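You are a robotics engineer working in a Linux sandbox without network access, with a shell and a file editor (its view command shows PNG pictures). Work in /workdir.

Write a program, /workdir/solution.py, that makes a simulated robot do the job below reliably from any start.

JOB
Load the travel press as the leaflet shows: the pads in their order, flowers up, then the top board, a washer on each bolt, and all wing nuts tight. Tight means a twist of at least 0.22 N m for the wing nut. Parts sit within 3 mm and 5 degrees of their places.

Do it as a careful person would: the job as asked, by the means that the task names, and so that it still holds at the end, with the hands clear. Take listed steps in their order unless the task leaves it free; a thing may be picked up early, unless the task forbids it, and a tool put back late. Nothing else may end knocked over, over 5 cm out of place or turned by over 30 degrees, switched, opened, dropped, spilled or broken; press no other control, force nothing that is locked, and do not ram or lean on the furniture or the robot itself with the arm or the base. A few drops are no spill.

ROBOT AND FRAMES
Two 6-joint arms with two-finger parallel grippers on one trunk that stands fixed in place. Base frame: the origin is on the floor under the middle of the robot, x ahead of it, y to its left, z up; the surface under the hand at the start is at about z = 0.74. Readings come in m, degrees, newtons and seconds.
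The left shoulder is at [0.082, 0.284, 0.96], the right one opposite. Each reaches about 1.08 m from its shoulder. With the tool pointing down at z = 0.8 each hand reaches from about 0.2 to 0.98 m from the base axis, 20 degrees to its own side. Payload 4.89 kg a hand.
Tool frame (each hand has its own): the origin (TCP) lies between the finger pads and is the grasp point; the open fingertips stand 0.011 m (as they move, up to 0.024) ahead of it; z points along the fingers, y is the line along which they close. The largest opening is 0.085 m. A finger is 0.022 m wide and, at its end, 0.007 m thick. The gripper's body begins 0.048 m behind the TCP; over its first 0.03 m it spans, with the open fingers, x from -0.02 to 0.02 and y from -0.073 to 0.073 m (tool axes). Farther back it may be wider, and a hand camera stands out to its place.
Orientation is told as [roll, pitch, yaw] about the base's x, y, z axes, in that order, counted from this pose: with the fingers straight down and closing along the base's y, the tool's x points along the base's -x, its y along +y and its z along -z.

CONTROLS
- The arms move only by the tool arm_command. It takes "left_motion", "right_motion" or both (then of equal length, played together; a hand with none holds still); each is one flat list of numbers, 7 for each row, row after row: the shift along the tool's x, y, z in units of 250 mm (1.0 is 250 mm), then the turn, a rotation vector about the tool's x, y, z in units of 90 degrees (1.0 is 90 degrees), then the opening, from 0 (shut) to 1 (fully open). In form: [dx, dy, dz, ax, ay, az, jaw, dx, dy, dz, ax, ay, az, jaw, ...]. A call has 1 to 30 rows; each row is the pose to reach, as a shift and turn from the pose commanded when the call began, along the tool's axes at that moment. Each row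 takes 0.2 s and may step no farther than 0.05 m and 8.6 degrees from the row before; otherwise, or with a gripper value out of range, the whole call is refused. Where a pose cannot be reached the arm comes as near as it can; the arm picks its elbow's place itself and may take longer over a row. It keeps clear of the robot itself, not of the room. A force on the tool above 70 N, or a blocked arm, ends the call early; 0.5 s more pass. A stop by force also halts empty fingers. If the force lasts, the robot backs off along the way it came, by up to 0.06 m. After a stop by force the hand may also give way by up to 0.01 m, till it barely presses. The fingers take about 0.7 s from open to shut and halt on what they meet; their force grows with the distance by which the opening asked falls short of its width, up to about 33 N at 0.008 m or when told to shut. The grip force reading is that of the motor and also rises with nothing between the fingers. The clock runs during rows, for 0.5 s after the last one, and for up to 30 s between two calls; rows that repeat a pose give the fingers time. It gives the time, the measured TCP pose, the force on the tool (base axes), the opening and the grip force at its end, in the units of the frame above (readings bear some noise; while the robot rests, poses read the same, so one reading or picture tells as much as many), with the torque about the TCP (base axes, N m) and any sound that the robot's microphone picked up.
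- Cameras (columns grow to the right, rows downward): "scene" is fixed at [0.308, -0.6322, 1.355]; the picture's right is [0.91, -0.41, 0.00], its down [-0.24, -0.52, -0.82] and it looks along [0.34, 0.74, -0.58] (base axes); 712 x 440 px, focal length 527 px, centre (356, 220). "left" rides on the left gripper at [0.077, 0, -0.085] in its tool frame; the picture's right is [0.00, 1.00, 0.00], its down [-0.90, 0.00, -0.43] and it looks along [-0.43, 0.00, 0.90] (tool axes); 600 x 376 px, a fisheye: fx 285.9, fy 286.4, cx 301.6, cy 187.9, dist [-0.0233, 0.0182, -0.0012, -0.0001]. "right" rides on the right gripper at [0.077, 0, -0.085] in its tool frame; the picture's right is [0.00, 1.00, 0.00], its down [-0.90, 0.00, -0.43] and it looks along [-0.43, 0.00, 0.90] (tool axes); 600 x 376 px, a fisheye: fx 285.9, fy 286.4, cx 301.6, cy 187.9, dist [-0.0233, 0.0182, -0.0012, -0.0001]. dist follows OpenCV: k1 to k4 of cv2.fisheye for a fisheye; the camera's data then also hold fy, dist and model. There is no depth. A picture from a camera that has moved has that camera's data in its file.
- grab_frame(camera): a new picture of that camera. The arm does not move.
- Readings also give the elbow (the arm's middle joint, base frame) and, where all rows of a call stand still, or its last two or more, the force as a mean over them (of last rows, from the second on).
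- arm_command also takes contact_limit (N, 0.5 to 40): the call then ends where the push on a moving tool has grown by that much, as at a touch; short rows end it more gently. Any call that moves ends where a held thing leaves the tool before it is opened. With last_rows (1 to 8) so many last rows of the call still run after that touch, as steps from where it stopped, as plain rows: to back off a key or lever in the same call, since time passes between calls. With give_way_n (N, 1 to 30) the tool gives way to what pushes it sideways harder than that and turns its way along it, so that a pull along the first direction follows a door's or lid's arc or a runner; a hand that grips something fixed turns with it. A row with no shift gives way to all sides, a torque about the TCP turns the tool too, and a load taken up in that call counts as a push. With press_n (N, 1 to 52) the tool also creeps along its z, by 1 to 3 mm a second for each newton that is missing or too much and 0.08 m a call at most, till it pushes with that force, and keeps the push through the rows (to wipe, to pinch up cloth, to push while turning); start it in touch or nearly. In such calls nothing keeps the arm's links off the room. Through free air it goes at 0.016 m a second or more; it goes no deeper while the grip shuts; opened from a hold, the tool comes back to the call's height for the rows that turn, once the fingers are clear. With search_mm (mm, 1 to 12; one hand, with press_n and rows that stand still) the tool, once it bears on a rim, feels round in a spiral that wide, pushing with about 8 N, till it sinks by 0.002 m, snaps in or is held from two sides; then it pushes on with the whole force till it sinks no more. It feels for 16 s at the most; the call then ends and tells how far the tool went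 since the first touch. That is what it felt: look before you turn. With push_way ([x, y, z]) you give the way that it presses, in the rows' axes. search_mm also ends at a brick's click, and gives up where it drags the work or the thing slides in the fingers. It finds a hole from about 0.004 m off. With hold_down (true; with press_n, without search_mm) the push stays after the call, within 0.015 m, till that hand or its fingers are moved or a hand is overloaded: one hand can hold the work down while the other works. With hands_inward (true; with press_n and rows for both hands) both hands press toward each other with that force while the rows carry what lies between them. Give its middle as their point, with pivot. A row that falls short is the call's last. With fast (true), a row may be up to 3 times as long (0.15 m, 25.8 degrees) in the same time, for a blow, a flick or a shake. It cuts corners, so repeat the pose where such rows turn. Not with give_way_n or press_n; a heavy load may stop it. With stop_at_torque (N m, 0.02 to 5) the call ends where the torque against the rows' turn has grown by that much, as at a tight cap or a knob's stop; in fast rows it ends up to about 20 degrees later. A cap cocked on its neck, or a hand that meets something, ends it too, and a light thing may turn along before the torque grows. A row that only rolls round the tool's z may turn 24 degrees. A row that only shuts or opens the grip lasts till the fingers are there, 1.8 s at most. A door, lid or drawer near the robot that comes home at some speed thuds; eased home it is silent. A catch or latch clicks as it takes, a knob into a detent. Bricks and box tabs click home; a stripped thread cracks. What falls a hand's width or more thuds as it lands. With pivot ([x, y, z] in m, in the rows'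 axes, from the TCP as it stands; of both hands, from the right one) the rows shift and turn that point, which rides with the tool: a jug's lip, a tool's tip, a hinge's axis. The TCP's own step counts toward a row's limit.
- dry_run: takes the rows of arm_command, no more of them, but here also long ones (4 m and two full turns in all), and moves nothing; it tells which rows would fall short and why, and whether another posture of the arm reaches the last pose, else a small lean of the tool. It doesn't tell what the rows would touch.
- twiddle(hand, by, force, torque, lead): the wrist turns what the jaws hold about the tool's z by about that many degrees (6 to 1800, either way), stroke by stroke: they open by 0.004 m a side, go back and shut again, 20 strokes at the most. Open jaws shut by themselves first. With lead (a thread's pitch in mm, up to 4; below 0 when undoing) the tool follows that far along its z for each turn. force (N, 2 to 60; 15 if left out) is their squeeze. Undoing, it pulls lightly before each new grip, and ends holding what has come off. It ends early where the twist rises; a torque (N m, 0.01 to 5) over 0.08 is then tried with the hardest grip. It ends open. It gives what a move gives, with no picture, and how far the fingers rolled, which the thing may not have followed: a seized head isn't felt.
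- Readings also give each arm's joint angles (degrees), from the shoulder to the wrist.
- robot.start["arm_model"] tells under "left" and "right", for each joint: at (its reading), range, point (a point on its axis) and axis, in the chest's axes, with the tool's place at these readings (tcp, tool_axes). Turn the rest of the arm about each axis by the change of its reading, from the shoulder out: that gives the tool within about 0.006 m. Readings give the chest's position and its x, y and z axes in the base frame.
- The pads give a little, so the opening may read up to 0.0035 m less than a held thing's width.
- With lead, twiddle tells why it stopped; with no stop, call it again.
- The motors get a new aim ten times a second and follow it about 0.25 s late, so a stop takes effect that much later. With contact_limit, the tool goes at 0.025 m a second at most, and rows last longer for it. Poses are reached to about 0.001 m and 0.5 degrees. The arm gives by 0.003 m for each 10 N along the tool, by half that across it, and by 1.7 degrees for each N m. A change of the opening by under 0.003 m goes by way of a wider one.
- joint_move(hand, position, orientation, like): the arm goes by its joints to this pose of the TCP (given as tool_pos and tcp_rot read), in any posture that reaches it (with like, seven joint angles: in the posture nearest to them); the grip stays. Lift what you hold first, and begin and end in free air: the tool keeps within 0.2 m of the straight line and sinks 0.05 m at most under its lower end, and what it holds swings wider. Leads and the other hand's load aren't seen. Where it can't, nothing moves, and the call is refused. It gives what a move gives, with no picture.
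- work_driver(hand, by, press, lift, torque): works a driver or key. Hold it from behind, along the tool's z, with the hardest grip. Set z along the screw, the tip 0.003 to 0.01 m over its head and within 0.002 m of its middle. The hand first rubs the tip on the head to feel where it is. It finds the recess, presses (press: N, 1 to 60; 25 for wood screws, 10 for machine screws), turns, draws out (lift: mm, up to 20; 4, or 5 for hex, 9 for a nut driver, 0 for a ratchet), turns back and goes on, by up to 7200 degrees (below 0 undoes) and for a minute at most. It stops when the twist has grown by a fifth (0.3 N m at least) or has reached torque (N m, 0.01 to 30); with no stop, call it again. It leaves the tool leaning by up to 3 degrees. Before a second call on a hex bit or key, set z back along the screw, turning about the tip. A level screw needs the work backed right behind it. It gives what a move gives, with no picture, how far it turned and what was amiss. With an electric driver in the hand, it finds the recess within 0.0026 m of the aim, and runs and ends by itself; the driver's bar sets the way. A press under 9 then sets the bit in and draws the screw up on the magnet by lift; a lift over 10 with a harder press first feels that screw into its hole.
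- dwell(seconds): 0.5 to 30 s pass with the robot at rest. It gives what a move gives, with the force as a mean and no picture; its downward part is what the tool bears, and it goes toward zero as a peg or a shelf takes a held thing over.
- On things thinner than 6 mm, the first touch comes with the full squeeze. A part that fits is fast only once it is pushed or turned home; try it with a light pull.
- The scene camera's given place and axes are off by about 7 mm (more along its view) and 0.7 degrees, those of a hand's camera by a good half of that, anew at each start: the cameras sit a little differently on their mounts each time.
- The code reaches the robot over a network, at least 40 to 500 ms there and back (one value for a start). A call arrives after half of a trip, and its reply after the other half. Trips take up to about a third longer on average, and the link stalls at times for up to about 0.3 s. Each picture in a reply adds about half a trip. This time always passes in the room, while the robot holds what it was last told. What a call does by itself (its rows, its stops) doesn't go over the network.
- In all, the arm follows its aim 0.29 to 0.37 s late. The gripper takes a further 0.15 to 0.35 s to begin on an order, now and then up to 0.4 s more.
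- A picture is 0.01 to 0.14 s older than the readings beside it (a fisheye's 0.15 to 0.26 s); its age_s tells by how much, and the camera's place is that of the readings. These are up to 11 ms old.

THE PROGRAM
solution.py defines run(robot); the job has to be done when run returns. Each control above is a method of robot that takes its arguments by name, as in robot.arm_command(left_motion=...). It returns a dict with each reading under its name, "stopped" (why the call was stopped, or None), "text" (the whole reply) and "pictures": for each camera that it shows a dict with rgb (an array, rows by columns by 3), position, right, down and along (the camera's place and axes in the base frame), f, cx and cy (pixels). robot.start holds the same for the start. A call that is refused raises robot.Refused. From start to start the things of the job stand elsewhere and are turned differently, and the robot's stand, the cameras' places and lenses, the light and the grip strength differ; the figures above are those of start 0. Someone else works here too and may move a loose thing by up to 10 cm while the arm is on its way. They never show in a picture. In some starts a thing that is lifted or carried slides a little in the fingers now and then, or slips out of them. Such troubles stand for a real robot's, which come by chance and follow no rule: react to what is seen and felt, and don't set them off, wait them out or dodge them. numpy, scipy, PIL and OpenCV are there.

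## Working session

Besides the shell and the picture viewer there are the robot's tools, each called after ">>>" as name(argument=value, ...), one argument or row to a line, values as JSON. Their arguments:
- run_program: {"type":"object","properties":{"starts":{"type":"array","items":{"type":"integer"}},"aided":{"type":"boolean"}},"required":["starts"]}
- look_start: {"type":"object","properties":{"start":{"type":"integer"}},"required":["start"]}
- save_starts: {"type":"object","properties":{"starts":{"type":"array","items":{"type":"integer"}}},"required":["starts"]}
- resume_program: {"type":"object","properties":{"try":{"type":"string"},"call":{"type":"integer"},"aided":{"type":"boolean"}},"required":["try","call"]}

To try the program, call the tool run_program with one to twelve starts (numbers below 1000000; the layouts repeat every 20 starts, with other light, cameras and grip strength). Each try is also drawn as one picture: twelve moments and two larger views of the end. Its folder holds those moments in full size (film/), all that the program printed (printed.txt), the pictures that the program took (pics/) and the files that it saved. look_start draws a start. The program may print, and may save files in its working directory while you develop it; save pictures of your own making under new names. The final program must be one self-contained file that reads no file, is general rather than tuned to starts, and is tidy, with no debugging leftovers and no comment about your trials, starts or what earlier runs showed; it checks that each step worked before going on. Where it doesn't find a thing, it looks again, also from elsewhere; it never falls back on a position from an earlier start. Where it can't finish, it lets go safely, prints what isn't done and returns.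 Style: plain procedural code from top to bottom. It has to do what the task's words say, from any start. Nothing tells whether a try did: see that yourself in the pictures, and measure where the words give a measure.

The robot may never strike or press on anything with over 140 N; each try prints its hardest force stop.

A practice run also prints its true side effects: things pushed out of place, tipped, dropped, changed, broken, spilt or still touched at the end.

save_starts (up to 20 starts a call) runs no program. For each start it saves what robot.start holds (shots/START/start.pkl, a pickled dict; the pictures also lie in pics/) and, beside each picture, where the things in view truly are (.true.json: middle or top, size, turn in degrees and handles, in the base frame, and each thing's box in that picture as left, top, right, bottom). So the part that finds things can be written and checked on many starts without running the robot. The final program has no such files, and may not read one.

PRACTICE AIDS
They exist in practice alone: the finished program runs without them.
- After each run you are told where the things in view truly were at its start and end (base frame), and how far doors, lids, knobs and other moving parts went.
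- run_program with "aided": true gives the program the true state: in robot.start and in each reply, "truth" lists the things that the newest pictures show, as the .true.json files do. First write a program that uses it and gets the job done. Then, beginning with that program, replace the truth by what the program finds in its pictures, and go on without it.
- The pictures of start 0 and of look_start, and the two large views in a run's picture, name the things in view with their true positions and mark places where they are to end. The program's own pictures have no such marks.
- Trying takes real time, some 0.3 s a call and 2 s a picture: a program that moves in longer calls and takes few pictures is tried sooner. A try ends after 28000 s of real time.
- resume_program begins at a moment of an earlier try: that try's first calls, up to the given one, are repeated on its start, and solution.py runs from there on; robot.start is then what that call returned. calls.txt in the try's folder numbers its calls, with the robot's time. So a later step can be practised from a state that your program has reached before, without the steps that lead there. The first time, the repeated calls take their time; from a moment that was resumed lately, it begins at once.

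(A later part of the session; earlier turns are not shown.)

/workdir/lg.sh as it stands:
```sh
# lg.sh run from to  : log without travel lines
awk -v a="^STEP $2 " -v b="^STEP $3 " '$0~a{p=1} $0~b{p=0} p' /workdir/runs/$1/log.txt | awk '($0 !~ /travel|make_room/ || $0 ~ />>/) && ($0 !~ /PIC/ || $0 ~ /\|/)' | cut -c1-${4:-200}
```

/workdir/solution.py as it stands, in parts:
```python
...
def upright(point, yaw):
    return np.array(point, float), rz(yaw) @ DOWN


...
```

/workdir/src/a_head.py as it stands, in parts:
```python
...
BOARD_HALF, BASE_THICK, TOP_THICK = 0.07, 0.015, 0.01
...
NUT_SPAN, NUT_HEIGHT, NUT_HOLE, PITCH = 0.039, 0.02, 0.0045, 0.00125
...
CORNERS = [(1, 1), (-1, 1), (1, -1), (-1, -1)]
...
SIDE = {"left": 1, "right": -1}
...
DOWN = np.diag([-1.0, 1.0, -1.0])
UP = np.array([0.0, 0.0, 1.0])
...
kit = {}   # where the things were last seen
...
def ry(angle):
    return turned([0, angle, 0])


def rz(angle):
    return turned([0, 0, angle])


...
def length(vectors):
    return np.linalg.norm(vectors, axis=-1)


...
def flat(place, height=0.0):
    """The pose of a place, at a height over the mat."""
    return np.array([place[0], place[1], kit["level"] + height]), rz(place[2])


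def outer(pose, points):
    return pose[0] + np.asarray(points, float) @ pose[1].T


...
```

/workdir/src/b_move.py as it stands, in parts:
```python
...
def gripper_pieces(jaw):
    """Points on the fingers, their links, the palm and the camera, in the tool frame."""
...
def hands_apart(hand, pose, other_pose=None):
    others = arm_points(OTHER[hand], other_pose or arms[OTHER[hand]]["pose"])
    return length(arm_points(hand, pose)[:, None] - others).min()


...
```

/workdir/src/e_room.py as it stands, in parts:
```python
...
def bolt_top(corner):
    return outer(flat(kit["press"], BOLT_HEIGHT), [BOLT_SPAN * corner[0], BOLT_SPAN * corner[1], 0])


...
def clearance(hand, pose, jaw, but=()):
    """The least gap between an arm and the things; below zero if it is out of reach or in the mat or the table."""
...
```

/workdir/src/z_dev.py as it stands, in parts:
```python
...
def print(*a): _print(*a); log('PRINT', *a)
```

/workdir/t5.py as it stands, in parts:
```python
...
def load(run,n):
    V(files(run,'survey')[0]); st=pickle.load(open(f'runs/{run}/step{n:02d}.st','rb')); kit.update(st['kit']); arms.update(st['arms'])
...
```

```bash
cd /workdir && sh lg.sh 015_start12 2 4 200 | grep -v "^hold\|see_press" | head -36; grep -h "take_pad/grasp" runs/015_start*/log.txt | sed 's/.* o / o /' | cut -c1-16 | tr '\n' ';'; echo; grep -h -B1 "take_pad/grasp" runs/015_start*/log.txt | grep -v "grasp\|^--" | sed 's/.* o / o /' | cut -c1-12 | tr '\n' ';'
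```

```text
STEP 2 lay_pad ('green',) call 45
   = locate_sheet [[0.5771, 0.3001, 3.0789], 0.028]  2.1s
   = choose_hold {'hand': 'right', 'side': 90, 'roll': 1, 'turn': 0, 'slope': 45, 'tilt': 27, 'offset': -0.018, 'depth': 0.016, 'swing': 0}  0.4s
53 104.6 lay_pad/sink r [600.0,228.0,786.7] [44.8,0.1,3.1] [-0.7,-0.1,0.1] T 0.0 o 30.1 0.1  
54 105.9 lay_pad r [598.4,245.4,787.8] [44.8,0.1,3.1] [0.6,0.3,-0.8] T 0.0 o 30.1 0.0  
55 108.0 lay_pad r [598.0,244.8,823.6] [61.0,0.1,3.0] [-1.2,0.2,0.4] T 0.05 o 4.3 7.8  | green[576,305,791]-86,27
56 113.7 lay_pad/grasp r [598.2,244.6,823.6] [61.1,0.1,3.0] [0.4,-0.3,0.5] T -0.01 o 4.3 7.8  
57 115.0 lay_pad r [598.3,245.5,853.6] [60.9,0.1,3.1] [0.2,0.0,0.0] T -0.01 o 3.6 7.6  | green[576,305,820]-86,29
63 127.5 lay_pad r [519.6,64.6,885.5] [59.8,0.0,0.2] [-0.5,-0.5,-0.3] T 0.03 o 3.6 7.5  | green[501,125,850]-89,30
64 128.6 lay_pad/picture r [519.4,64.9,885.4] [59.9,0.0,0.1] [0.4,0.8,0.2] T 0.02 o 3.6 7.5  | green[500,125,850]-89,30
   = measure_hold True [-0.0187, 0.0159, -0.5175] 0.3s
66 129.9 lay_pad r [519.4,64.0,884.5] [59.9,0.0,-0.4] [-0.2,0.8,0.4] T 0.04 o 3.6 7.8  | green[501,124,849]-90,30
67 132.7 lay_pad r [520.5,62.2,834.9] [59.9,0.0,-0.3] [0.2,-0.8,0.3] T 0.0 o 3.6 8.0  | green[502,123,800]-90,30
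68 134.0 lay_pad r [520.2,66.4,833.2] [59.9,0.0,-0.3] [0.1,0.2,-0.7] T -0.01 o 3.6 7.7  | green[502,127,798]-90,30
69 136.1 lay_pad r [521.1,64.5,794.5] [45.2,-0.1,-0.4] [0.9,0.0,0.1] T 0.03 o 26.7 0.2  | green[502,122,774]-90,7
70 137.8 lay_pad r [520.7,43.4,795.3] [45.2,-0.1,-0.5] [-0.9,-0.6,0.2] T 0.0 o 26.7 0.0  | green[502,122,766]-90,0
71 139.1 lay_pad r [519.6,-18.6,875.5] [45.3,-0.2,-0.5] [-0.4,0.3,0.1] T -0.02 o 26.7 0.1  
77 149.7  l [528.8,73.2,898.6] [-0.1,14.1,-60.0] [0.4,0.6,-0.8] T -0.01 o 85.2 0.1  
STEP 3 lay_pad ('yellow',) call 77
   = locate_sheet [[0.4197, 0.4551, -4.0003], 0.028]  2.1s
82 DRY lay_pad/choose_hold/allowed right hand would fall short: row 8, 9, 10, 11, 12, 13, 14 (row 8: the arm would meet the other arm; short by 0.078 m and 9.0 degrees; another posture of the arm reac
84 DRY lay_pad/choose_hold/allowed right hand would fall short: row 7, 8, 9, 10, 11, 12, 13, 14 (row 7: the arm would meet the other arm; short by 0.004 m and 0.0 degrees; another posture of the arm r
   = choose_hold {'hand': 'left', 'side': -90, 'roll': -1, 'turn': 0, 'slope': 45, 'tilt': 21, 'offset': 0.01, 'depth': 0.016, 'swing': 0}  0.2s
87 164.9 lay_pad/sink l [434.3,527.1,788.2] [-44.9,0.0,-3.8] [-0.5,0.0,0.2] T 0.02 o 30.8 0.0  
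88 166.2 lay_pad l [434.1,511.5,787.9] [-44.9,0.0,-3.8] [-1.2,0.3,-0.2] T 0.0 o 30.8 0.0  
89 168.3 lay_pad l [433.3,516.8,813.6] [-67.1,0.1,-3.9] [-0.2,-1.2,1.2] T -0.04 o 4.6 8.5  | yello[419,453,788]-94,21
90 174.0 lay_pad/grasp l [433.7,517.0,813.6] [-67.2,0.1,-3.9] [-1.1,-0.4,1.3] T 0.02 o 4.6 7.7  | yello[419,453,789]-94,21
91 175.3 lay_pad l [433.6,515.8,843.8] [-66.9,0.0,-3.9] [-0.5,-0.2,0.7] T -0.04 o 4.0 8.4  | yello[419,453,817]-94,23
97 187.2 lay_pad l [512.3,183.9,873.0] [-65.9,0.2,-0.2] [-0.3,0.1,-1.2] T -0.01 o 4.0 7.9  | yello[502,121,845]-90,24
   = measure_hold True [0.0093, 0.0168, 0.2177] 0.3s
100 189.8 lay_pad l [511.0,184.0,873.1] [-66.0,0.2,-0.2] [0.7,-0.3,0.0] T 0.0 o 4.0 7.9  | yello[501,121,845]-90,24
101 192.5 lay_pad l [512.9,183.2,826.6] [-66.0,0.2,-0.2] [0.2,-0.8,0.3] T 0.02 o 4.0 7.7  | yello[503,120,798]-90,24
102 193.8 lay_pad l [512.7,177.8,824.3] [-66.0,0.2,-0.2] [-0.4,0.3,0.0] T -0.03 o 4.0 8.0  | yello[502,115,796]-90,24
103 195.9 lay_pad l [511.5,176.4,797.7] [-45.1,0.1,0.1] [-1.4,0.8,4.2] T -0.04 o 26.7 0.0  | yello[502,118,777]-90,7
104 197.8 lay_pad l [512.0,196.5,797.3] [-45.2,0.1,0.1] [-0.3,-0.2,0.0] T 0.01 o 27.5 0.0  | yello[502,118,770]-90,0
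105 199.1 lay_pad l [512.7,257.3,877.7] [-45.2,0.0,0.3] [-0.1,0.3,0.9] T 0.03 o 27.5 0.1  
```

```bash
cd /workdir && sh lg.sh 018_start26 3 4 230 | grep -v "^hold\|see_press" | head -60
```

```text
STEP 3 lay_pad ('yellow',) call 95
   = locate_sheet [[0.4697, 0.3553, -4.1078], 0.028]  3.2s
   = choose_hold {'hand': 'left', 'side': -90, 'roll': -1, 'turn': 0, 'slope': 45, 'tilt': 21, 'offset': 0.01, 'depth': 0.016, 'swing': 0}  0.2s
102 213.9 lay_pad/take_pad/sink l [484.4,427.0,787.1] [-45.0,-0.1,-4.0] [0.0,0.7,-0.6] T 0.03 o 30.4 0.0  
103 215.6 lay_pad/take_pad l [483.2,409.9,786.8] [-45.0,-0.1,-4.0] [0.3,-0.7,0.3] T 0.0 o 30.4 0.0  
104 219.2 lay_pad/take_pad l [484.7,416.0,815.0] [-69.0,-0.2,-4.1] [-0.7,-0.5,-0.1] T -0.03 o 10.2 0.1  | yello[470,353,788]-94,21
105 221.0 lay_pad/take_pad/grasp l [484.7,416.0,815.0] [-69.0,-0.2,-4.1] [0.2,0.2,-0.7] T 0.02 o 4.0 33.8  | yello[470,352,790]-94,21
106 222.6 lay_pad/take_pad l [484.3,416.2,845.0] [-69.0,-0.2,-4.1] [0.2,-0.2,-0.8] T 0.01 o 0.0 30.5  | yello[473,329,776]-105,4
PRINT lay_pad yellow - the part slipped out of the fingers
107 223.7 let_go l [484.4,416.4,845.3] [-69.1,-0.2,-4.2] [0.4,0.5,-0.7] T 0.03 o 0.0 30.1 >> stopped in row 1 (left hand): the held thing left the tool; the commanded pose is now the measured one 
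108 225.2 let_go l [483.7,414.6,883.8] [-68.9,-0.2,-4.1] [-0.2,-0.6,-0.2] T 0.01 o 0.0 30.3  
109 226.4 let_go r [458.9,-520.7,999.3] [0.1,0.0,-0.1] [-0.2,0.4,-0.7] T 0.02 o 26.5 0.0  
110 227.7 let_go l [483.8,414.6,883.6] [-69.0,-0.2,-4.1] [0.0,0.4,0.3] T 0.01 o 0.0 30.4  
111 229.0 let_go r [458.9,-520.7,999.3] [0.1,0.0,-0.1] [0.7,0.4,-1.0] T 0.01 o 26.5 0.1  
   = locate_sheet [[0.4726, 0.3299, -14.2679], 0.028]  2.9s
   = choose_hold {'hand': 'left', 'side': -90, 'roll': -1, 'turn': 0, 'slope': 45, 'tilt': 21, 'offset': 0.01, 'depth': 0.016, 'swing': 0}  0.3s
118 244.6 lay_pad/take_pad/sink l [500.0,398.2,786.6] [-44.9,0.0,-14.1] [0.1,-0.1,-0.2] T 0.05 o 30.2 0.0  
119 246.3 lay_pad/take_pad l [496.7,385.4,786.9] [-44.4,0.0,-14.1] [0.8,7.5,-0.2] T 0.02 o 31.1 3.3  | green[551,12,766]-89,0 yello[470,319,776]-104,4 pink[624,346,775]-88,0 blue[468,190,775]-92,0 white[628,-324,775]-86,0 top[620,
120 249.9 lay_pad/take_pad l [498.4,386.5,816.0] [-68.9,0.1,-14.1] [0.1,-1.2,0.2] T 0.0 o 7.9 0.0  | green[550,7,766]-89,0 yello[468,314,776]-104,4 pink[621,341,775]-87,0 blue[466,184,775]-91,0 white[629,-329,775]-85,0 top[620,-16
121 251.6 lay_pad/take_pad/grasp l [498.5,386.5,816.0] [-68.9,0.1,-14.1] [-0.3,-0.2,0.3] T 0.02 o 0.0 29.3  
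122 253.3 lay_pad/take_pad/grasp/release l [498.5,386.5,816.0] [-68.9,0.1,-14.1] [-0.3,-0.1,-0.5] T 0.0 o 10.2 0.1  
123 257.0 lay_pad/take_pad l [499.9,397.6,787.5] [-45.0,0.1,-14.3] [-1.1,0.1,-0.4] T -0.01 o 30.4 0.1  
PRINT lay_pad yellow - the fingers missed the part
124 259.1 let_go l [499.0,397.1,884.0] [-44.9,0.1,-14.2] [-0.5,-0.3,-0.3] T 0.0 o 30.4 0.2  
125 260.4 let_go r [458.9,-520.6,999.3] [0.1,0.0,-0.1] [0.4,-0.5,0.2] T -0.01 o 26.5 0.0  
126 261.7 let_go l [499.1,397.6,884.3] [-45.0,0.1,-14.2] [-0.2,-0.4,-0.3] T 0.03 o 30.4 0.1  
127 263.0 let_go r [458.9,-520.6,999.3] [0.1,0.0,-0.1] [0.0,-0.3,-0.1] T 0.02 o 26.5 0.1  
   = locate_sheet [[0.4677, 0.315, -13.8728], 0.028]  3.0s
   = choose_hold {'hand': 'left', 'side': -90, 'roll': -1, 'turn': 0, 'slope': 45, 'tilt': 21, 'offset': 0.01, 'depth': 0.016, 'swing': 0}  0.3s
134 278.2 lay_pad/take_pad/sink l [495.0,383.6,787.1] [-45.1,0.3,-13.9] [0.7,0.3,-0.1] T 0.01 o 29.6 0.0  
135 280.0 lay_pad/take_pad l [492.7,370.5,787.3] [-44.5,0.2,-13.8] [1.0,7.6,1.4] T 0.03 o 30.7 2.9  | green[550,-2,766]-89,0 yello[466,304,776]-104,4 pink[619,332,775]-87,0 blue[464,175,775]-91,0 white[630,-338,775]-85,0 top[620,-
136 283.6 lay_pad/take_pad l [491.8,371.9,814.8] [-69.0,0.1,-13.6] [0.3,0.9,0.4] T -0.01 o 9.3 0.0  | green[549,-7,766]-88,0 yello[464,300,776]-104,4 pink[616,327,775]-87,0 blue[462,169,775]-90,0 white[630,-342,775]-85,0 top[620,-
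137 285.4 lay_pad/take_pad/grasp l [491.8,371.9,814.8] [-69.0,0.1,-13.6] [0.1,0.5,0.0] T -0.05 o 0.0 30.1  
138 287.1 lay_pad/take_pad/grasp/release l [491.8,371.9,814.8] [-69.0,0.1,-13.6] [-0.2,0.1,-1.1] T 0.0 o 10.1 0.1  
139 290.8 lay_pad/take_pad l [494.7,383.7,786.8] [-45.0,0.0,-13.9] [0.3,-0.5,-0.1] T -0.03 o 30.2 0.1  
PRINT lay_pad yellow - the fingers missed the part
140 292.8 let_go l [494.0,385.2,883.5] [-44.8,-0.1,-13.8] [0.2,-0.5,-0.7] T -0.03 o 30.2 0.1  
141 294.2 let_go r [458.9,-520.6,999.3] [0.1,0.0,-0.1] [-0.5,0.2,-0.5] T -0.04 o 26.5 0.1  
142 295.4 let_go l [494.0,385.3,883.5] [-44.9,-0.1,-13.9] [-0.7,-0.3,-0.3] T -0.02 o 30.2 0.1  
143 296.7 let_go r [458.9,-520.6,999.3] [0.1,0.0,-0.1] [0.4,-0.1,0.0] T -0.01 o 26.5 0.1  
   = locate_sheet [[0.4638, 0.3007, -13.8076], 0.028]  2.9s
   = choose_hold {'hand': 'left', 'side': -90, 'roll': -1, 'turn': 90, 'slope': 45, 'tilt': 21, 'offset': 0, 'depth': 0.016, 'swing': 0}  1.6s
150 313.2 lay_pad/take_pad/sink l [480.7,371.4,786.1] [-45.0,0.0,-13.8] [-0.1,-0.5,-0.5] T 0.01 o 30.3 0.1  
151 314.9 lay_pad/take_pad l [478.1,358.6,787.0] [-44.5,0.0,-13.7] [0.9,7.3,-1.3] T 0.07 o 31.2 2.3  | green[548,-14,766]-88,0 yello[462,292,776]-104,4 pink[614,320,775]-87,0 blue[461,162,775]-90,0 white[631,-349,775]-85,0 top[620
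152 318.5 lay_pad/take_pad l [478.8,360.1,815.3] [-68.7,-0.1,-13.9] [-0.1,0.7,-0.1] T -0.02 o 9.6 0.1  | green[548,-20,766]-88,0 yello[461,286,775]-103,0 pink[613,315,775]-86,0 blue[460,155,775]-90,0 white[632,-355,775]-84,0 top[6
153 320.0 lay_pad/take_pad/grasp l [478.8,360.1,815.3] [-68.7,-0.1,-13.9] [-0.1,-1.0,0.9] T -0.03 o 0.0 30.8  
154 321.7 lay_pad/take_pad/grasp/release l [478.8,360.1,815.2] [-68.7,-0.1,-13.9] [0.4,-0.1,0.1] T -0.03 o 9.9 0.1  
155 325.3 lay_pad/take_pad l [481.4,371.5,785.9] [-44.8,0.0,-13.9] [-0.8,-0.5,-0.9] T -0.03 o 30.2 0.3  
PRINT lay_pad yellow - the fingers missed the part
156 327.4 let_go l [482.0,371.1,882.5] [-44.9,-0.1,-13.8] [0.1,-0.5,-0.2] T 0.01 o 30.2 0.2  
157 328.8 let_go r [458.9,-520.6,999.3] [0.1,0.0,-0.1] [0.5,0.2,0.4] T 0.0 o 26.5 0.1  
158 330.1 let_go l [481.9,371.2,883.6] [-45.0,-0.1,-13.8] [0.0,0.1,-0.4] T 0.02 o 30.2 0.1  
159 331.4 let_go r [458.9,-520.6,999.3] [0.1,0.0,-0.1] [-0.1,0.4,0.9] T -0.02 o 26.5 0.0  
   = locate_sheet [[0.4611, 0.2859, -13.4249], 0.028]  3.2s
   = choose_hold {'hand': 'left', 'side': -90, 'roll': -1, 'turn': 90, 'slope': 45, 'tilt': 21, 'offset': 0, 'depth': 0.016, 'swing': 0}  1.8s
166 348.3 lay_pad/take_pad/sink l [477.8,356.7,786.8] [-45.0,-0.1,-13.3] [0.0,0.0,0.5] T 0.0 o 29.8 0.2  
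167 350.0 lay_pad/take_pad l [475.1,343.6,787.1] [-44.5,-0.1,-13.2] [0.7,7.6,2.4] T 0.06 o 30.3 2.8  | green[548,-29,766]-88,0 yello[459,277,775]-103,0 pink[611,306,775]-86,0 blue[459,145,775]-90,0 white[634,-363,775]-84,0 top[621
168 353.6 lay_pad/take_pad l [476.3,345.9,814.8] [-68.9,0.2,-13.3] [0.8,0.6,-0.4] T 0.02 o 9.9 0.0  | green[547,-34,766]-87,0 yello[458,272,775]-103,0 pink[609,301,775]-86,0 blue[458,140,775]-89,0 white[634,-368,775]-84,0 top[622,
169 355.3 lay_pad/take_pad/grasp l [476.3,345.9,814.8] [-68.9,0.2,-13.3] [-0.5,-0.4,-0.1] T 0.0 o 0.0 30.5  
170 357.0 lay_pad/take_pad/grasp/release l [476.3,345.9,814.8] [-68.9,0.2,-13.3] [-0.1,-1.2,-0.7] T -0.04 o 10.1 0.0  
```

```bash
cd /workdir && cat seats.py; python seats.py 018 start_nut | cut -c1-220 | head -70
```

```text
import sys,glob,re,ast
for f in sorted(glob.glob(f'runs/{sys.argv[1]}_start*/log.txt')):
    print(f.split('/')[1][9:],end=': ')
    for l in open(f):
        m=re.match(r'\d+ [\d.]+ (\S+) ([lr]) (\[.*?\])',l)
        if m and m[1]==sys.argv[2]+'/feel_bolt/sink':
            z=ast.literal_eval(m[3])[2]; t=re.findall(r'\[\d+,-?\d+,81[3-7]\]-?\d+,(\d+)',l); print('|',m[2]+'t'+(t[0] if t else '?'),end=' ')
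        if l.startswith('in hand'): w=float(l.split()[-1].strip(']') or l.split()[-2])
        if m and m[1]==sys.argv[2]+'/seat/sink':
            if w: print(f'w{w*1000:.0f}',end=' '); w=None
            print(f'{z-ast.literal_eval(m[3])[2]:.1f}',end=' ')
        if 'does not go over' in l: print('FAIL',end=' ')
    print()
20: | rt1 w19 1.8 | rt1 w18 1.9 | lt1 w20 1.7 | rt0 w23 1.5 
22: | rt0 w18 1.6 | rt1 w19 1.3 | rt0 w24 1.5 | lt1 w19 0.0 0.9 0.7 0.2 -1.4 -1.2 -2.3 -2.1 -2.2 -2.6 -2.1 -2.4 FAIL | rt1 w18 1.5 
26: 
27: | rt0 w19 1.7 | rt1 w23 1.8 | rt1 w24 1.5 | rt1 w23 1.6 
28: | rt1 w23 1.8 | rt1 w18 -0.1 0.0 -0.1 -0.2 -1.2 -0.5 -1.3 1.0 -0.6 -0.8 -0.7 0.4 FAIL | rt1 w19 1.6 | rt0 w19 1.6 | rt1 w18 1.8 
30: | rt0 w19 1.6 | rt0 w23 1.4 | rt1 w18 1.9 | lt1 w19 1.4 
31: | rt0 w19 1.6 | lt1 w19 1.6 | lt1 w18 1.5 | rt1 w19 1.2 
32: | rt0 w19 0.7 1.5 | rt1 w19 1.4 | rt0 w19 -0.5 0.8 0.6 0.3 -0.9 0.5 -0.6 -0.4 -1.5 -1.1 -0.4 -1.6 FAIL | rt0 w18 1.8 | rt1 w19 1.1 
33: 
34: | rt1 w19 1.3 | rt0 w19 1.9 | rt0 w19 1.5 | rt0 w19 1.5 
35: | lt1 w18 1.5 | rt2 w20 1.6 | rt2 w23 0.5 0.5 1.1 1.0 -0.8 1.0 -0.6 -0.7 0.6 -0.8 -0.8 -0.7 FAIL | rt2 w23 1.3 | rt1 w19 1.7 
38: | rt0 w19 1.6 | rt0 w19 1.4 | rt1 w19 1.8 | rt2 w19 1.3 
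```

```bash
cd /workdir && for r in 22:15:16 28:13:14 32:14:15 35:14:15; do IFS=: read a b c <<< "$r"; echo == $a; sh lg.sh 018_start$a $b $c 400 | grep "feel_bolt\|seat\|in hand" | head -13 | sed 's/start_nut\///; s/>> TOUCH//; s/ T [-0-9.]* / /' | cut -c1-190; done
```

```text
== 22
596 1030.9 feel_bolt/hover/centre l [489.6,16.8,855.4] [0.0,-0.2,110.3] [0.7,-0.2,-0.5] o 38.9 24.7  | wing[490,17,837]21,1
597 1032.6 feel_bolt/hover/sink l [491.1,16.4,839.7] [0.0,-0.2,110.3] [0.6,-0.3,-0.5] o 38.9 25.0  | wing[491,16,821]21,1
598 1034.7 feel_bolt/sink l [490.4,16.4,833.5] [0.0,-0.2,110.3] [-0.4,-1.0,0.6] o 38.9 24.8  | wing[490,16,815]21,1
599 1035.7 feel_bolt/picture l [490.4,16.4,833.6] [0.0,-0.2,110.3] [0.2,-0.5,0.7] o 38.9 24.7  | wing[491,16,815]21,1
in hand 0.34 [ 0.0004  0.0008 -0.    ] -0.0005 0 [-0.0005  0.      0.0191]
601 1037.4 feel_bolt/hop l [495.5,20.0,835.6] [0.0,-0.2,110.3] [-1.2,-0.8,0.1] o 38.9 24.8  | wing[495,20,817]21,1
   = feel_bolt [0.4957, 0.0185, 0.8336]  0.1s
602 1038.3 seat/centre l [495.5,20.0,835.7] [0.0,-0.2,110.3] [-0.4,0.0,0.4] o 38.9 24.4  | wing[496,20,817]21,1
603 1039.2 seat/centre l [496.3,18.6,836.8] [0.0,-0.2,110.3] [-0.8,0.0,0.0] o 38.9 24.9  | wing[496,19,818]21,1
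604 1040.7 seat/sink l [495.7,17.8,833.5] [0.0,-0.2,110.3] [0.2,0.0,0.6] o 38.9 25.2  | washe[603,15,795]-92,0 wing[604,15,808]-4,0 wing[607,123,808]-178,0 wing[496,18,815]21,5
605 1041.8 seat/hop l [495.7,18.0,836.6] [0.0,-0.2,110.3] [1.0,0.5,-0.2] o 38.9 25.1  | wing[495,18,818]21,5
606 1043.6 seat/sink l [494.8,18.2,832.6] [0.1,-0.2,110.3] [-1.2,0.2,0.7] o 38.9 24.6  | green[551,72,766]-92,0 yello[551,68,770]-92,0 pink[551,68,774]-93,0 blue[551,72,778]-93,0 white[551,7
607 1045.0 seat/hop l [496.4,17.5,836.2] [0.0,-0.2,110.3] [0.7,-0.6,-0.5] o 38.9 24.7  | yello[551,69,770]-92,0 pink[551,69,774]-93,0 washe[603,15,795]-93,0 washe[500,126,795]-92,0 wing[496,
== 28
514 823.6 feel_bolt/hover/centre r [548.6,68.3,854.9] [0.1,0.0,174.1] [-0.1,0.3,0.1] o 38.5 42.0  | wing[549,68,837]-96,1
515 825.2 feel_bolt/hover/sink r [548.8,68.1,838.8] [0.1,0.0,174.1] [0.6,-0.5,-0.9] o 38.5 41.6  | wing[549,68,821]-96,1
516 827.3 feel_bolt/sink r [549.0,68.3,832.6] [0.1,0.0,174.1] [-0.6,-1.1,-0.2] o 38.5 41.1  | wing[550,68,815]-96,1
in hand 0.42 [ 0.0003 -0.     -0.    ] -0.0008 0 [0.0002 0.     0.0184]
519 829.7 feel_bolt/hop r [549.9,74.0,834.7] [0.1,0.0,174.1] [0.8,-0.4,-0.5] o 38.5 41.9  | wing[550,74,817]-96,1
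   = feel_bolt [0.5497, 0.0749, 0.8326]  0.2s
520 831.4 seat/sink r [549.9,73.9,832.7] [0.1,0.0,174.1] [-0.9,-0.1,0.7] o 38.5 41.1  | pink[603,18,774]-91,0 top[604,19,800]-91,0 washe[549,-34,795]-92,0 washe[550,73,795]-93,0 wing[550,74,
521 832.4 seat/hop r [550.2,73.9,834.7] [0.1,0.0,174.1] [-0.1,0.1,-1.2] o 38.5 41.3  | wing[550,74,817]-96,5
522 834.0 seat/sink r [550.0,73.8,832.6] [0.1,0.0,174.1] [-0.9,-0.4,0.2] o 38.5 41.9  
523 835.1 seat/hop r [549.9,73.8,834.8] [0.1,0.0,174.1] [0.5,-0.4,-0.2] o 38.5 41.6  
524 836.6 seat/sink r [549.9,73.9,832.7] [0.1,0.0,174.1] [0.5,-0.3,0.6] o 38.5 42.2  | wing[658,73,808]179,0
525 837.7 seat/hop r [550.5,76.1,835.3] [0.1,0.0,174.1] [-0.1,-1.0,0.1] o 38.5 42.2  | wing[551,76,817]-96,5
526 839.1 seat/sink r [550.7,75.7,832.8] [0.1,0.0,174.1] [0.4,-0.3,-0.1] o 38.5 41.1  | green[603,22,766]-92,0 yello[603,19,770]-92,0 pink[603,19,774]-93,0 blue[603,22,778]-92,0 white[603,22
== 32
535 965.1 feel_bolt/hover/sink r [554.2,59.1,838.8] [-0.1,-0.1,173.0] [-0.1,0.5,-0.3] o 38.8 23.4  | wing[554,59,820]-97,0
536 967.3 feel_bolt/sink r [554.5,59.5,833.4] [-0.1,-0.1,173.0] [-0.5,-1.1,1.2] o 38.8 23.7  | wing[554,60,815]-97,0
in hand 0.4 [ 0.0009 -0.0001 -0.    ] -0.0004 0 [-0.0007  0.      0.0188]
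539 970.3 feel_bolt/hop r [553.9,65.2,836.4] [-0.1,-0.1,173.5] [0.7,0.4,-0.4] o 38.8 23.6  | wing[553,65,818]-97,0
   = feel_bolt [0.5545, 0.0657, 0.8334]  0.1s
540 972.0 seat/sink r [554.1,65.4,833.9] [-0.1,-0.1,173.5] [-0.1,0.9,0.3] o 38.8 23.3  | green[501,122,766]-91,0 yello[501,118,770]-91,0 pink[501,118,774]-91,0 blue[501,118,778]-91,0 white[5
541 973.2 seat/hop r [555.1,65.8,836.9] [-0.1,-0.1,173.5] [1.1,1.0,0.3] o 38.8 23.6  | wing[555,66,818]-97,5
542 975.1 seat/sink r [555.1,65.2,832.6] [-0.1,-0.1,173.5] [-0.1,-0.2,0.5] o 38.8 24.0  | washe[554,65,795]-90,0 wing[555,65,813]-97,0
543 976.4 seat/hop r [554.2,65.2,836.3] [-0.1,-0.1,173.5] [1.2,-1.7,0.3] o 38.8 23.6  | white[501,119,782]-92,0 washe[554,66,795]-90,0 wing[554,65,817]-97,1
544 978.2 seat/sink r [554.3,65.1,832.8] [-0.1,-0.1,173.5] [0.9,0.3,0.4] o 38.8 23.5  | pink[501,118,774]-92,0 washe[448,175,795]-91,0 washe[555,173,795]-93,0 wing[554,65,814]-97,2
545 979.5 seat/hop r [554.9,66.7,835.7] [-0.1,-0.1,173.5] [0.3,0.0,-0.1] o 38.8 23.4  | wing[555,67,817]-97,2
546 981.2 seat/sink r [555.3,65.7,833.1] [-0.1,-0.1,173.5] [0.0,-0.2,-0.9] o 38.8 24.1  | yello[502,121,770]-88,0 pink[502,121,774]-89,0 blue[502,121,778]-89,0 white[502,121,782]-89,0 top[50
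547 982.4 seat/hop r [552.9,66.1,835.8] [-0.1,-0.1,173.5] [-0.2,-0.1,-0.6] o 38.8 23.9  | wing[553,66,816]-97,2
== 35
525 942.1 feel_bolt/hover/centre r [554.6,57.8,860.0] [-0.3,0.1,172.9] [-0.3,-0.4,-1.0] o 39.1 42.3  | wing[555,58,837]-97,2
526 943.9 feel_bolt/hover/sink r [555.4,57.8,842.9] [-0.3,0.1,172.9] [0.0,-0.4,-0.1] o 39.1 42.8  | wing[556,58,820]-97,2
527 945.9 feel_bolt/sink r [554.9,57.8,837.7] [-0.3,0.1,172.9] [0.2,0.3,1.0] o 39.1 42.1  | wing[556,58,815]-97,2
in hand 0.44 [ 0.0006 -0.0001  0.    ] -0.0007 0 [0.0006 0.     0.0234]
530 949.0 feel_bolt/hop r [555.8,64.5,839.8] [-0.3,0.1,172.9] [-0.1,0.7,0.5] o 39.1 42.6  | wing[557,65,817]-97,2
   = feel_bolt [0.555, 0.0646, 0.8377]  0.2s
531 950.7 seat/sink r [555.8,64.5,837.2] [-0.3,0.1,172.9] [0.1,-0.1,0.6] o 39.1 42.7  | blue[503,121,778]-91,0 washe[448,67,795]-92,0 wing[556,65,814]-97,4
532 951.9 seat/hop r [555.8,64.8,840.2] [-0.3,0.1,172.9] [-0.1,-0.1,-0.1] o 39.1 42.7  | wing[556,65,817]-97,4
533 953.6 seat/sink r [555.7,64.7,837.2] [-0.3,0.1,172.9] [-0.2,0.3,0.3] o 39.1 42.4  
534 954.8 seat/hop r [554.6,63.7,840.4] [-0.3,0.1,172.9] [-1.3,-0.5,0.5] o 39.1 42.6  | wing[555,64,818]-97,4
535 956.7 seat/sink r [555.7,64.5,836.6] [0.4,0.2,172.9] [0.0,0.5,-1.2] o 39.1 42.0  | green[504,121,766]-91,0 yello[503,117,770]-91,0 pink[503,117,774]-92,0 blue[503,121,778]-92,0 white[503
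536 958.1 seat/hop r [556.1,64.2,841.1] [-0.1,0.1,172.9] [0.1,1.2,-0.6] o 39.1 42.2  | green[505,120,766]-92,0 yello[504,116,770]-92,0 pink[504,116,774]-93,0 blue[504,120,778]-93,0 white[504
537 959.8 seat/sink r [556.1,64.2,836.7] [-0.1,0.1,172.9] [0.2,-0.6,0.5] o 39.1 42.5  | green[505,121,766]-91,0 yello[505,118,770]-91,0 pink[505,118,774]-92,0 blue[505,122,778]-91,0 white[50
```

```bash
cd /workdir && python t9.py 2>&1 | cut -c1-170 | head -48; awk '/^STEP 3 /{p=1} p' runs/018_start33/log.txt | grep -v "DRY\|PIC" | head -34 | cut -c1-170
```

```text
018_start20 [(np.float64(0.126), 'tighten_nut/take_anew')] [(np.float64(0.15), 'lay_pad')]
018_start35 [(np.float64(0.126), 'tighten_nut/feels_tigh')] [(np.float64(0.152), 'lay_pad')]
018_start38 [(np.float64(0.129), 'tighten_nut/take_anew')] [(np.float64(0.151), 'lay_pad')]
018_start31 [(np.float64(0.127), 'tighten_nut/take_anew')] [(np.float64(0.151), 'lay_pad')]
80 lay_pad 0.152 (np.int64(1), np.int64(1)) 
87 lay_pad 0.174 (np.int64(1), np.int64(1)) 
89 lay_pad 0.191 (np.int64(1), np.int64(1)) 
273 y_pad/locate_press/look_near/look/travel 0.158 (np.int64(13), np.int64(18)) 
276 lay_pad 0.162 (np.int64(1), np.int64(1)) 
280 lay_pad 0.184 (np.int64(1), np.int64(1)) 
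282 lay_pad 0.154 (np.int64(9), np.int64(0)) 
283 lay_pad 0.165 (np.int64(9), np.int64(0)) 
284 lay_pad 0.11 (np.int64(7), np.int64(14)) 
292 e_sheet/look_near/look/allowed/make_room 0.084 (np.int64(1), np.int64(1)) SHORT
360 withdraw/travel/make_room 0.07 (np.int64(1), np.int64(1)) HIT
362 let_go 0.075 (np.int64(1), np.int64(1)) 
366 withdraw/travel/make_room 0.073 (np.int64(1), np.int64(1)) HIT
372 withdraw/travel/make_room 0.073 (np.int64(2), np.int64(1)) HIT
378 withdraw/travel/make_room 0.069 (np.int64(2), np.int64(1)) HIT
380 let_go 0.073 (np.int64(3), np.int64(0)) 
384 withdraw/travel/make_room 0.062 (np.int64(3), np.int64(0)) HIT
386 let_go 0.065 (np.int64(3), np.int64(0)) 
390 withdraw/travel/make_room 0.061 (np.int64(3), np.int64(0)) SHORT
green 45 27 0 (2, 'press') (-1, 'reach') (-1, 'reach') | (59, 'bolt') (30, 'bolt') (14, 'top') [np.float64(0.804), np.float64(0.826), np.float64(0.808), np.float64(0.8), 
green 45 27 -0.018 (-1, 'reach') (-1, 'reach') (-1, 'reach') | (-1, 'reach') (-1, 'reach') (14, 'top') [np.float64(0.822), np.float64(0.843), np.float64(0.823), np.float6
green 45 33 0 (2, 'press') (4, 'bolt') (-1, 'reach') | (71, 'bolt') (30, 'bolt') (14, 'top') [np.float64(0.804), np.float64(0.815), np.float64(0.795), np.float64(0.786), 
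green 52 33 0 (3, 'bolt') (4, 'bolt') (-1, 'reach') | (71, 'bolt') (30, 'bolt') (14, 'top') [np.float64(0.796), np.float64(0.815), np.float64(0.795), np.float64(0.786), n
green 45 39 0 (2, 'press') (4, 'bolt') (24, 'bolt') | (81, 'bolt') (37, 'bolt') (14, 'top') [np.float64(0.804), np.float64(0.807), np.float64(0.784), np.float64(0.773), n
STEP 3 lay_pad ('yellow',) call 97
99 209.3 lay_pad/take_pad/locate_sheet/look_near/look/travel/make_room r [460.9,-521.0,999.2] [0.0,0.1,0.2] [0.4,0.7,0.0] T 0.02 o 85.3 0.0  
100 212.4 lay_pad/take_pad/locate_sheet/look_near/look/travel l [447.9,246.1,897.9] [0.0,14.9,-19.8] [0.0,1.5,0.9] T 0.02 o 85.1 0.0  
   = locate_sheet [[0.3996, 0.265, 40.9971], 0.028]  2.9s
   = choose_hold {'hand': 'left', 'side': 0, 'roll': 1, 'turn': 0, 'slope': 45, 'tilt': 21, 'offset': 0, 'depth': 0.016, 'swing': 0}  7.8s
264 273.2 lay_pad/take_pad/travel l [343.8,217.2,812.6] [45.2,-0.1,-49.0] [0.1,-0.1,0.4] T 0.0 o 30.3 0.0  
265 275.3 lay_pad/take_pad/sink l [344.9,217.2,787.4] [45.2,-0.1,-49.0] [-0.6,0.2,-0.1] T 0.01 o 30.3 0.0  
266 276.8 lay_pad/take_pad l [357.1,227.5,787.4] [45.1,-0.1,-49.0] [0.8,0.4,0.6] T 0.02 o 30.3 0.0  
267 280.1 lay_pad/take_pad l [353.2,224.8,815.2] [68.9,0.0,-48.9] [-0.9,0.7,-0.3] T 0.0 o 10.1 0.1  | yello[401,267,788]-49,21
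268 281.6 lay_pad/take_pad/grasp l [353.2,224.8,815.2] [68.9,0.0,-48.9] [-0.3,0.1,0.1] T -0.01 o 3.7 32.0  | yello[402,268,790]-49,21
269 283.1 lay_pad/take_pad l [354.4,224.5,844.4] [68.9,0.0,-48.9] [-0.2,0.8,-0.8] T -0.01 o 3.7 32.0  | yello[403,268,819]-49,21
271 288.6 lay_pad/travel l [558.1,-50.9,872.5] [66.1,-0.3,-45.0] [-0.1,0.6,-0.3] T 0.0 o 3.7 31.8  | yello[603,-6,844]-45,24
273 294.9 lay_pad/locate_press/look_near/look/travel r [662.5,162.2,913.4] [0.0,14.0,88.4] [0.0,-0.1,0.4] T -0.03 o 85.3 0.1  | yello[603,-5,844]-45,24
   = see_press True [0.6949, 0.0861, 45.0239] 0.5s
276 299.4 lay_pad l [649.7,41.5,871.7] [66.0,-0.1,-45.0] [-0.4,0.8,-0.2] T -0.03 o 3.7 32.1  | yello[695,87,843]-45,24
hold share 0.896551724137931
   = measure_hold True [-0.0003, 0.0161, 0.4213] 0.1s
279 302.4 lay_pad l [650.6,41.3,871.7] [66.0,-0.1,-44.5] [-0.7,-0.3,0.1] T 0.0 o 3.7 32.3  
280 305.2 lay_pad l [650.5,40.2,827.1] [66.0,-0.1,-44.5] [0.5,-0.5,0.1] T 0.0 o 3.7 32.0  | yello[695,86,799]-45,24
281 306.7 lay_pad l [653.1,43.2,825.0] [66.0,-0.1,-44.5] [-0.1,0.3,-0.8] T 0.0 o 3.7 32.2  | yello[698,89,796]-45,24
282 309.0 lay_pad l [654.1,45.2,798.1] [45.2,0.2,-44.5] [-0.2,0.8,-0.6] T 0.01 o 26.5 0.2  | yello[696,88,776]-45,6
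283 311.1 lay_pad l [640.7,31.5,797.8] [45.1,0.0,-44.5] [-0.3,0.2,0.3] T -0.03 o 26.5 0.0  | yello[696,88,770]-45,0
284 312.6 lay_pad l [598.3,-9.9,878.2] [45.2,0.0,-44.6] [-0.4,0.5,-0.1] T 0.01 o 26.5 0.1  
286 314.0 lay_pad/confirm_layer/locate_press/look_near/look/travel/make_room l [598.6,-9.7,878.2] [45.1,0.0,-44.5] [0.4,-0.7,-0.2] T 0.0 o 26.5 0.1 >> left hand out of re
PRINT lay_pad yellow - the left arm fell short
287 315.1 let_go l [598.6,-9.7,878.2] [45.1,0.0,-44.5] [0.4,-0.7,-0.6] T -0.03 o 26.5 0.1 >> left hand out of reach, approached as far as the arm can: row 1 (row 1: the a
288 316.2 let_go r [662.5,162.0,913.6] [0.0,13.9,88.3] [0.2,0.2,0.0] T -0.01 o 85.3 0.0  
289 317.3 let_go l [598.6,-9.7,878.2] [45.1,0.0,-44.5] [0.6,-0.5,-0.8] T -0.02 o 26.5 0.1  
290 318.4 let_go r [662.5,162.0,913.6] [0.0,13.9,88.3] [-0.7,0.9,0.2] T 0.0 o 85.3 0.1  
292 320.8 lay_pad/take_pad/locate_sheet/look_near/look/allowed/make_room r [617.3,13.7,932.6] [-3.6,10.5,68.9] [0.1,0.4,-0.1] T 0.01 o 85.3 0.0 >> right hand out of reach
PRINT lay_pad yellow - the right arm fell short
293 321.9 let_go l [598.7,-9.9,878.2] [45.1,0.0,-44.5] [0.0,0.3,0.1] T 0.03 o 26.5 0.0  
294 322.9 let_go r [617.3,13.3,932.7] [-3.6,10.6,68.9] [-0.1,-0.2,0.4] T 0.01 o 85.3 0.0  
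295 324.1 let_go l [598.7,-9.9,878.2] [45.1,0.0,-44.5] [0.6,-0.1,0.3] T 0.01 o 26.5 0.1  
```

```bash
cd /workdir && cat > t10.py <<'E'
exec(open('t5.py').read().split("if __name__")[0])
def cand(hand,swing,lean,along,roll):
    side, press = SIDE[hand], flat(kit["press"]); outward = press[1][:, 0] * side
    rot = rz(kit["press"][2] - 90 * side - swing) @ ry(-lean) @ rz(roll * side) @ DOWN
    ends = np.concatenate(gripper_pieces(0)[0:4:3]) @ rot.T
    corner = ends[np.argmin(ends @ outward)]
    return (outer(press, [side * BOARD_HALF, side * along, 0.002 - ends[:, 2].min()]) - corner * [1, 1, 0], rot), outward
def off_nuts(pose):
    points = outer(pose, np.concatenate(gripper_pieces(0)))
    points = points[abs(points[:, 2] - kit["level"] - 0.06) < 0.018]
    return min(length((points - bolt_top(c))[:, :2]).min() for c in CORNERS) - NUT_SPAN / 2
for run in ('018_start20','018_start32','018_start33','018_start28'):
    load(run,2); kit.update(sheets={},washers=[],nuts=[],stack=.045); print(run,kit['press'])
    for hand in SIDE:
        side=SIDE[hand]; working = [upright(bolt_top((x, -side)) + UP * 0.02, yaw) for x in (1, -1) for yaw in (-90, 0, 90)]
        ok=[]
        for swing,lean,along,roll in itertools.product((15,30,45,60,75,90),(30,36,42,48),(0.055,0.02),(90,-90,0,180)):
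            pose,out=cand(hand,swing,lean,along,roll)
            c=clearance(hand,(pose[0]+out*.006,pose[1]),0)
            if c>.003 and off_nuts(pose)>0.001:
                a=min(hands_apart(hand,pose,o) for o in working)
                if a>.115: ok.append(f'{swing}/{lean}/{along*1000:.0f}/{roll}:{c*1000:.0f},{off_nuts(pose)*1000:.0f},{a*1000:.0f}')
        print('  ',hand,len(ok),' '.join(ok[:26]))
E
python t10.py
```

```text
018_start20 [ 0.65  0.12 -0.  ]
   left 10 30/36/20/90:6,2,117 30/36/20/-90:6,2,117 45/30/55/0:4,5,130 45/36/55/0:5,9,140 45/36/20/90:4,7,117 45/36/20/-90:4,7,117 45/42/55/0:4,13,148 60/30/55/0:6,7,125 60/36/55/0:6,11,135 75/30/55/0:6,8,119
   right 53 30/36/20/90:6,2,117 30/36/20/-90:6,2,117 30/42/55/0:3,10,150 30/42/20/90:6,2,128 30/42/20/-90:6,2,128 30/48/55/90:6,3,155 30/48/55/-90:6,3,155 30/48/20/90:6,2,133 30/48/20/-90:6,2,133 45/30/55/0:4,5,130 45/36/55/0:5,9,140 45/36/20/90:5,7,117 45/36/20/-90:5,7,117 45/42/55/90:6,2,147 45/42/55/-90:6,2,147 45/42/55/0:5,13,148 45/42/20/90:6,7,124 45/42/20/-90:6,7,124 45/48/55/90:6,6,152 45/48/55/-90:6,6,152 45/48/55/0:5,16,152 45/48/20/90:6,7,129 45/48/20/-90:6,7,129 60/30/55/0:6,7,125 60/36/55/0:6,11,135 60/42/55/90:6,4,133
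018_start32 [0.5  0.12 0.03]
   left 10 30/36/20/90:6,2,117 30/36/20/-90:6,2,117 45/30/55/0:4,5,130 45/36/55/0:5,9,140 45/36/20/90:4,7,117 45/36/20/-90:4,7,117 45/42/55/0:3,13,148 60/30/55/0:6,7,125 60/36/55/0:6,11,135 75/30/55/0:6,8,119
   right 51 30/36/20/90:6,2,117 30/36/20/-90:6,2,117 30/42/55/0:3,10,150 30/42/20/90:6,2,128 30/42/20/-90:6,2,128 30/48/55/90:6,3,155 30/48/55/-90:6,3,155 30/48/20/90:6,2,133 30/48/20/-90:6,2,133 45/30/55/0:4,5,130 45/36/55/0:5,9,140 45/36/20/90:5,7,117 45/36/20/-90:5,7,117 45/42/55/90:6,2,147 45/42/55/-90:6,2,147 45/42/55/0:5,13,148 45/42/20/90:6,7,124 45/42/20/-90:6,7,124 45/48/55/90:6,6,152 45/48/55/-90:6,6,152 45/48/55/0:5,16,152 45/48/20/90:6,7,129 45/48/20/-90:6,7,129 60/30/55/0:6,7,125 60/36/55/0:6,11,135 60/42/55/90:6,4,133
018_start33 [ 0.69  0.09 45.09]
   left 6 30/48/55/180:3,13,119 45/30/55/0:4,5,129 45/36/55/0:5,9,138 45/42/55/0:4,13,147 60/30/55/0:6,7,120 60/36/55/0:6,11,128
   right 37 30/42/55/0:3,10,154 30/42/20/90:6,2,125 30/48/55/90:6,3,158 30/48/55/-90:6,3,158 30/48/55/180:3,13,119 30/48/20/90:6,2,133 45/30/55/0:4,5,129 45/36/55/0:5,9,138 45/42/55/90:6,2,134 45/42/55/0:5,13,147 45/42/20/90:6,7,117 45/42/20/-90:6,7,118 45/48/55/90:6,6,145 45/48/55/0:5,16,153 45/48/20/90:6,7,127 45/48/20/-90:6,7,128 60/30/55/0:6,7,120 60/36/55/0:6,11,128 60/42/55/90:6,4,120 60/42/55/-90:6,4,134 60/42/55/0:6,15,137 60/48/55/90:6,9,130 60/48/55/-90:6,9,144 60/48/55/0:6,19,146 60/48/20/90:6,11,119 60/48/20/-90:6,11,121
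018_start28 [ 0.6   0.02 -0.01]
   left 11 30/36/20/90:6,2,117 30/36/20/-90:6,2,117 45/30/55/0:4,5,130 45/36/55/0:5,9,140 45/36/20/90:4,7,117 45/36/20/-90:4,7,117 45/42/55/0:4,13,148 60/30/55/0:6,7,125 60/36/55/0:6,11,135 75/30/55/0:6,8,119 90/30/55/0:6,9,117
   right 53 30/36/20/90:6,2,117 30/36/20/-90:6,2,117 30/42/55/0:3,10,150 30/42/20/90:6,2,128 30/42/20/-90:6,2,128 30/48/55/90:6,3,155 30/48/55/-90:6,3,155 30/48/20/90:6,2,133 30/48/20/-90:6,2,133 45/30/55/0:4,5,130 45/36/55/0:5,9,140 45/36/20/90:5,7,117 45/36/20/-90:5,7,117 45/42/55/90:6,2,147 45/42/55/-90:6,2,147 45/42/55/0:5,13,148 45/42/20/90:6,7,124 45/42/20/-90:6,7,124 45/48/55/90:6,6,152 45/48/55/-90:6,6,152 45/48/55/0:5,16,152 45/48/20/90:6,7,129 45/48/20/-90:6,7,129 60/30/55/0:6,7,125 60/36/55/0:6,11,135 60/42/55/90:6,4,133
```

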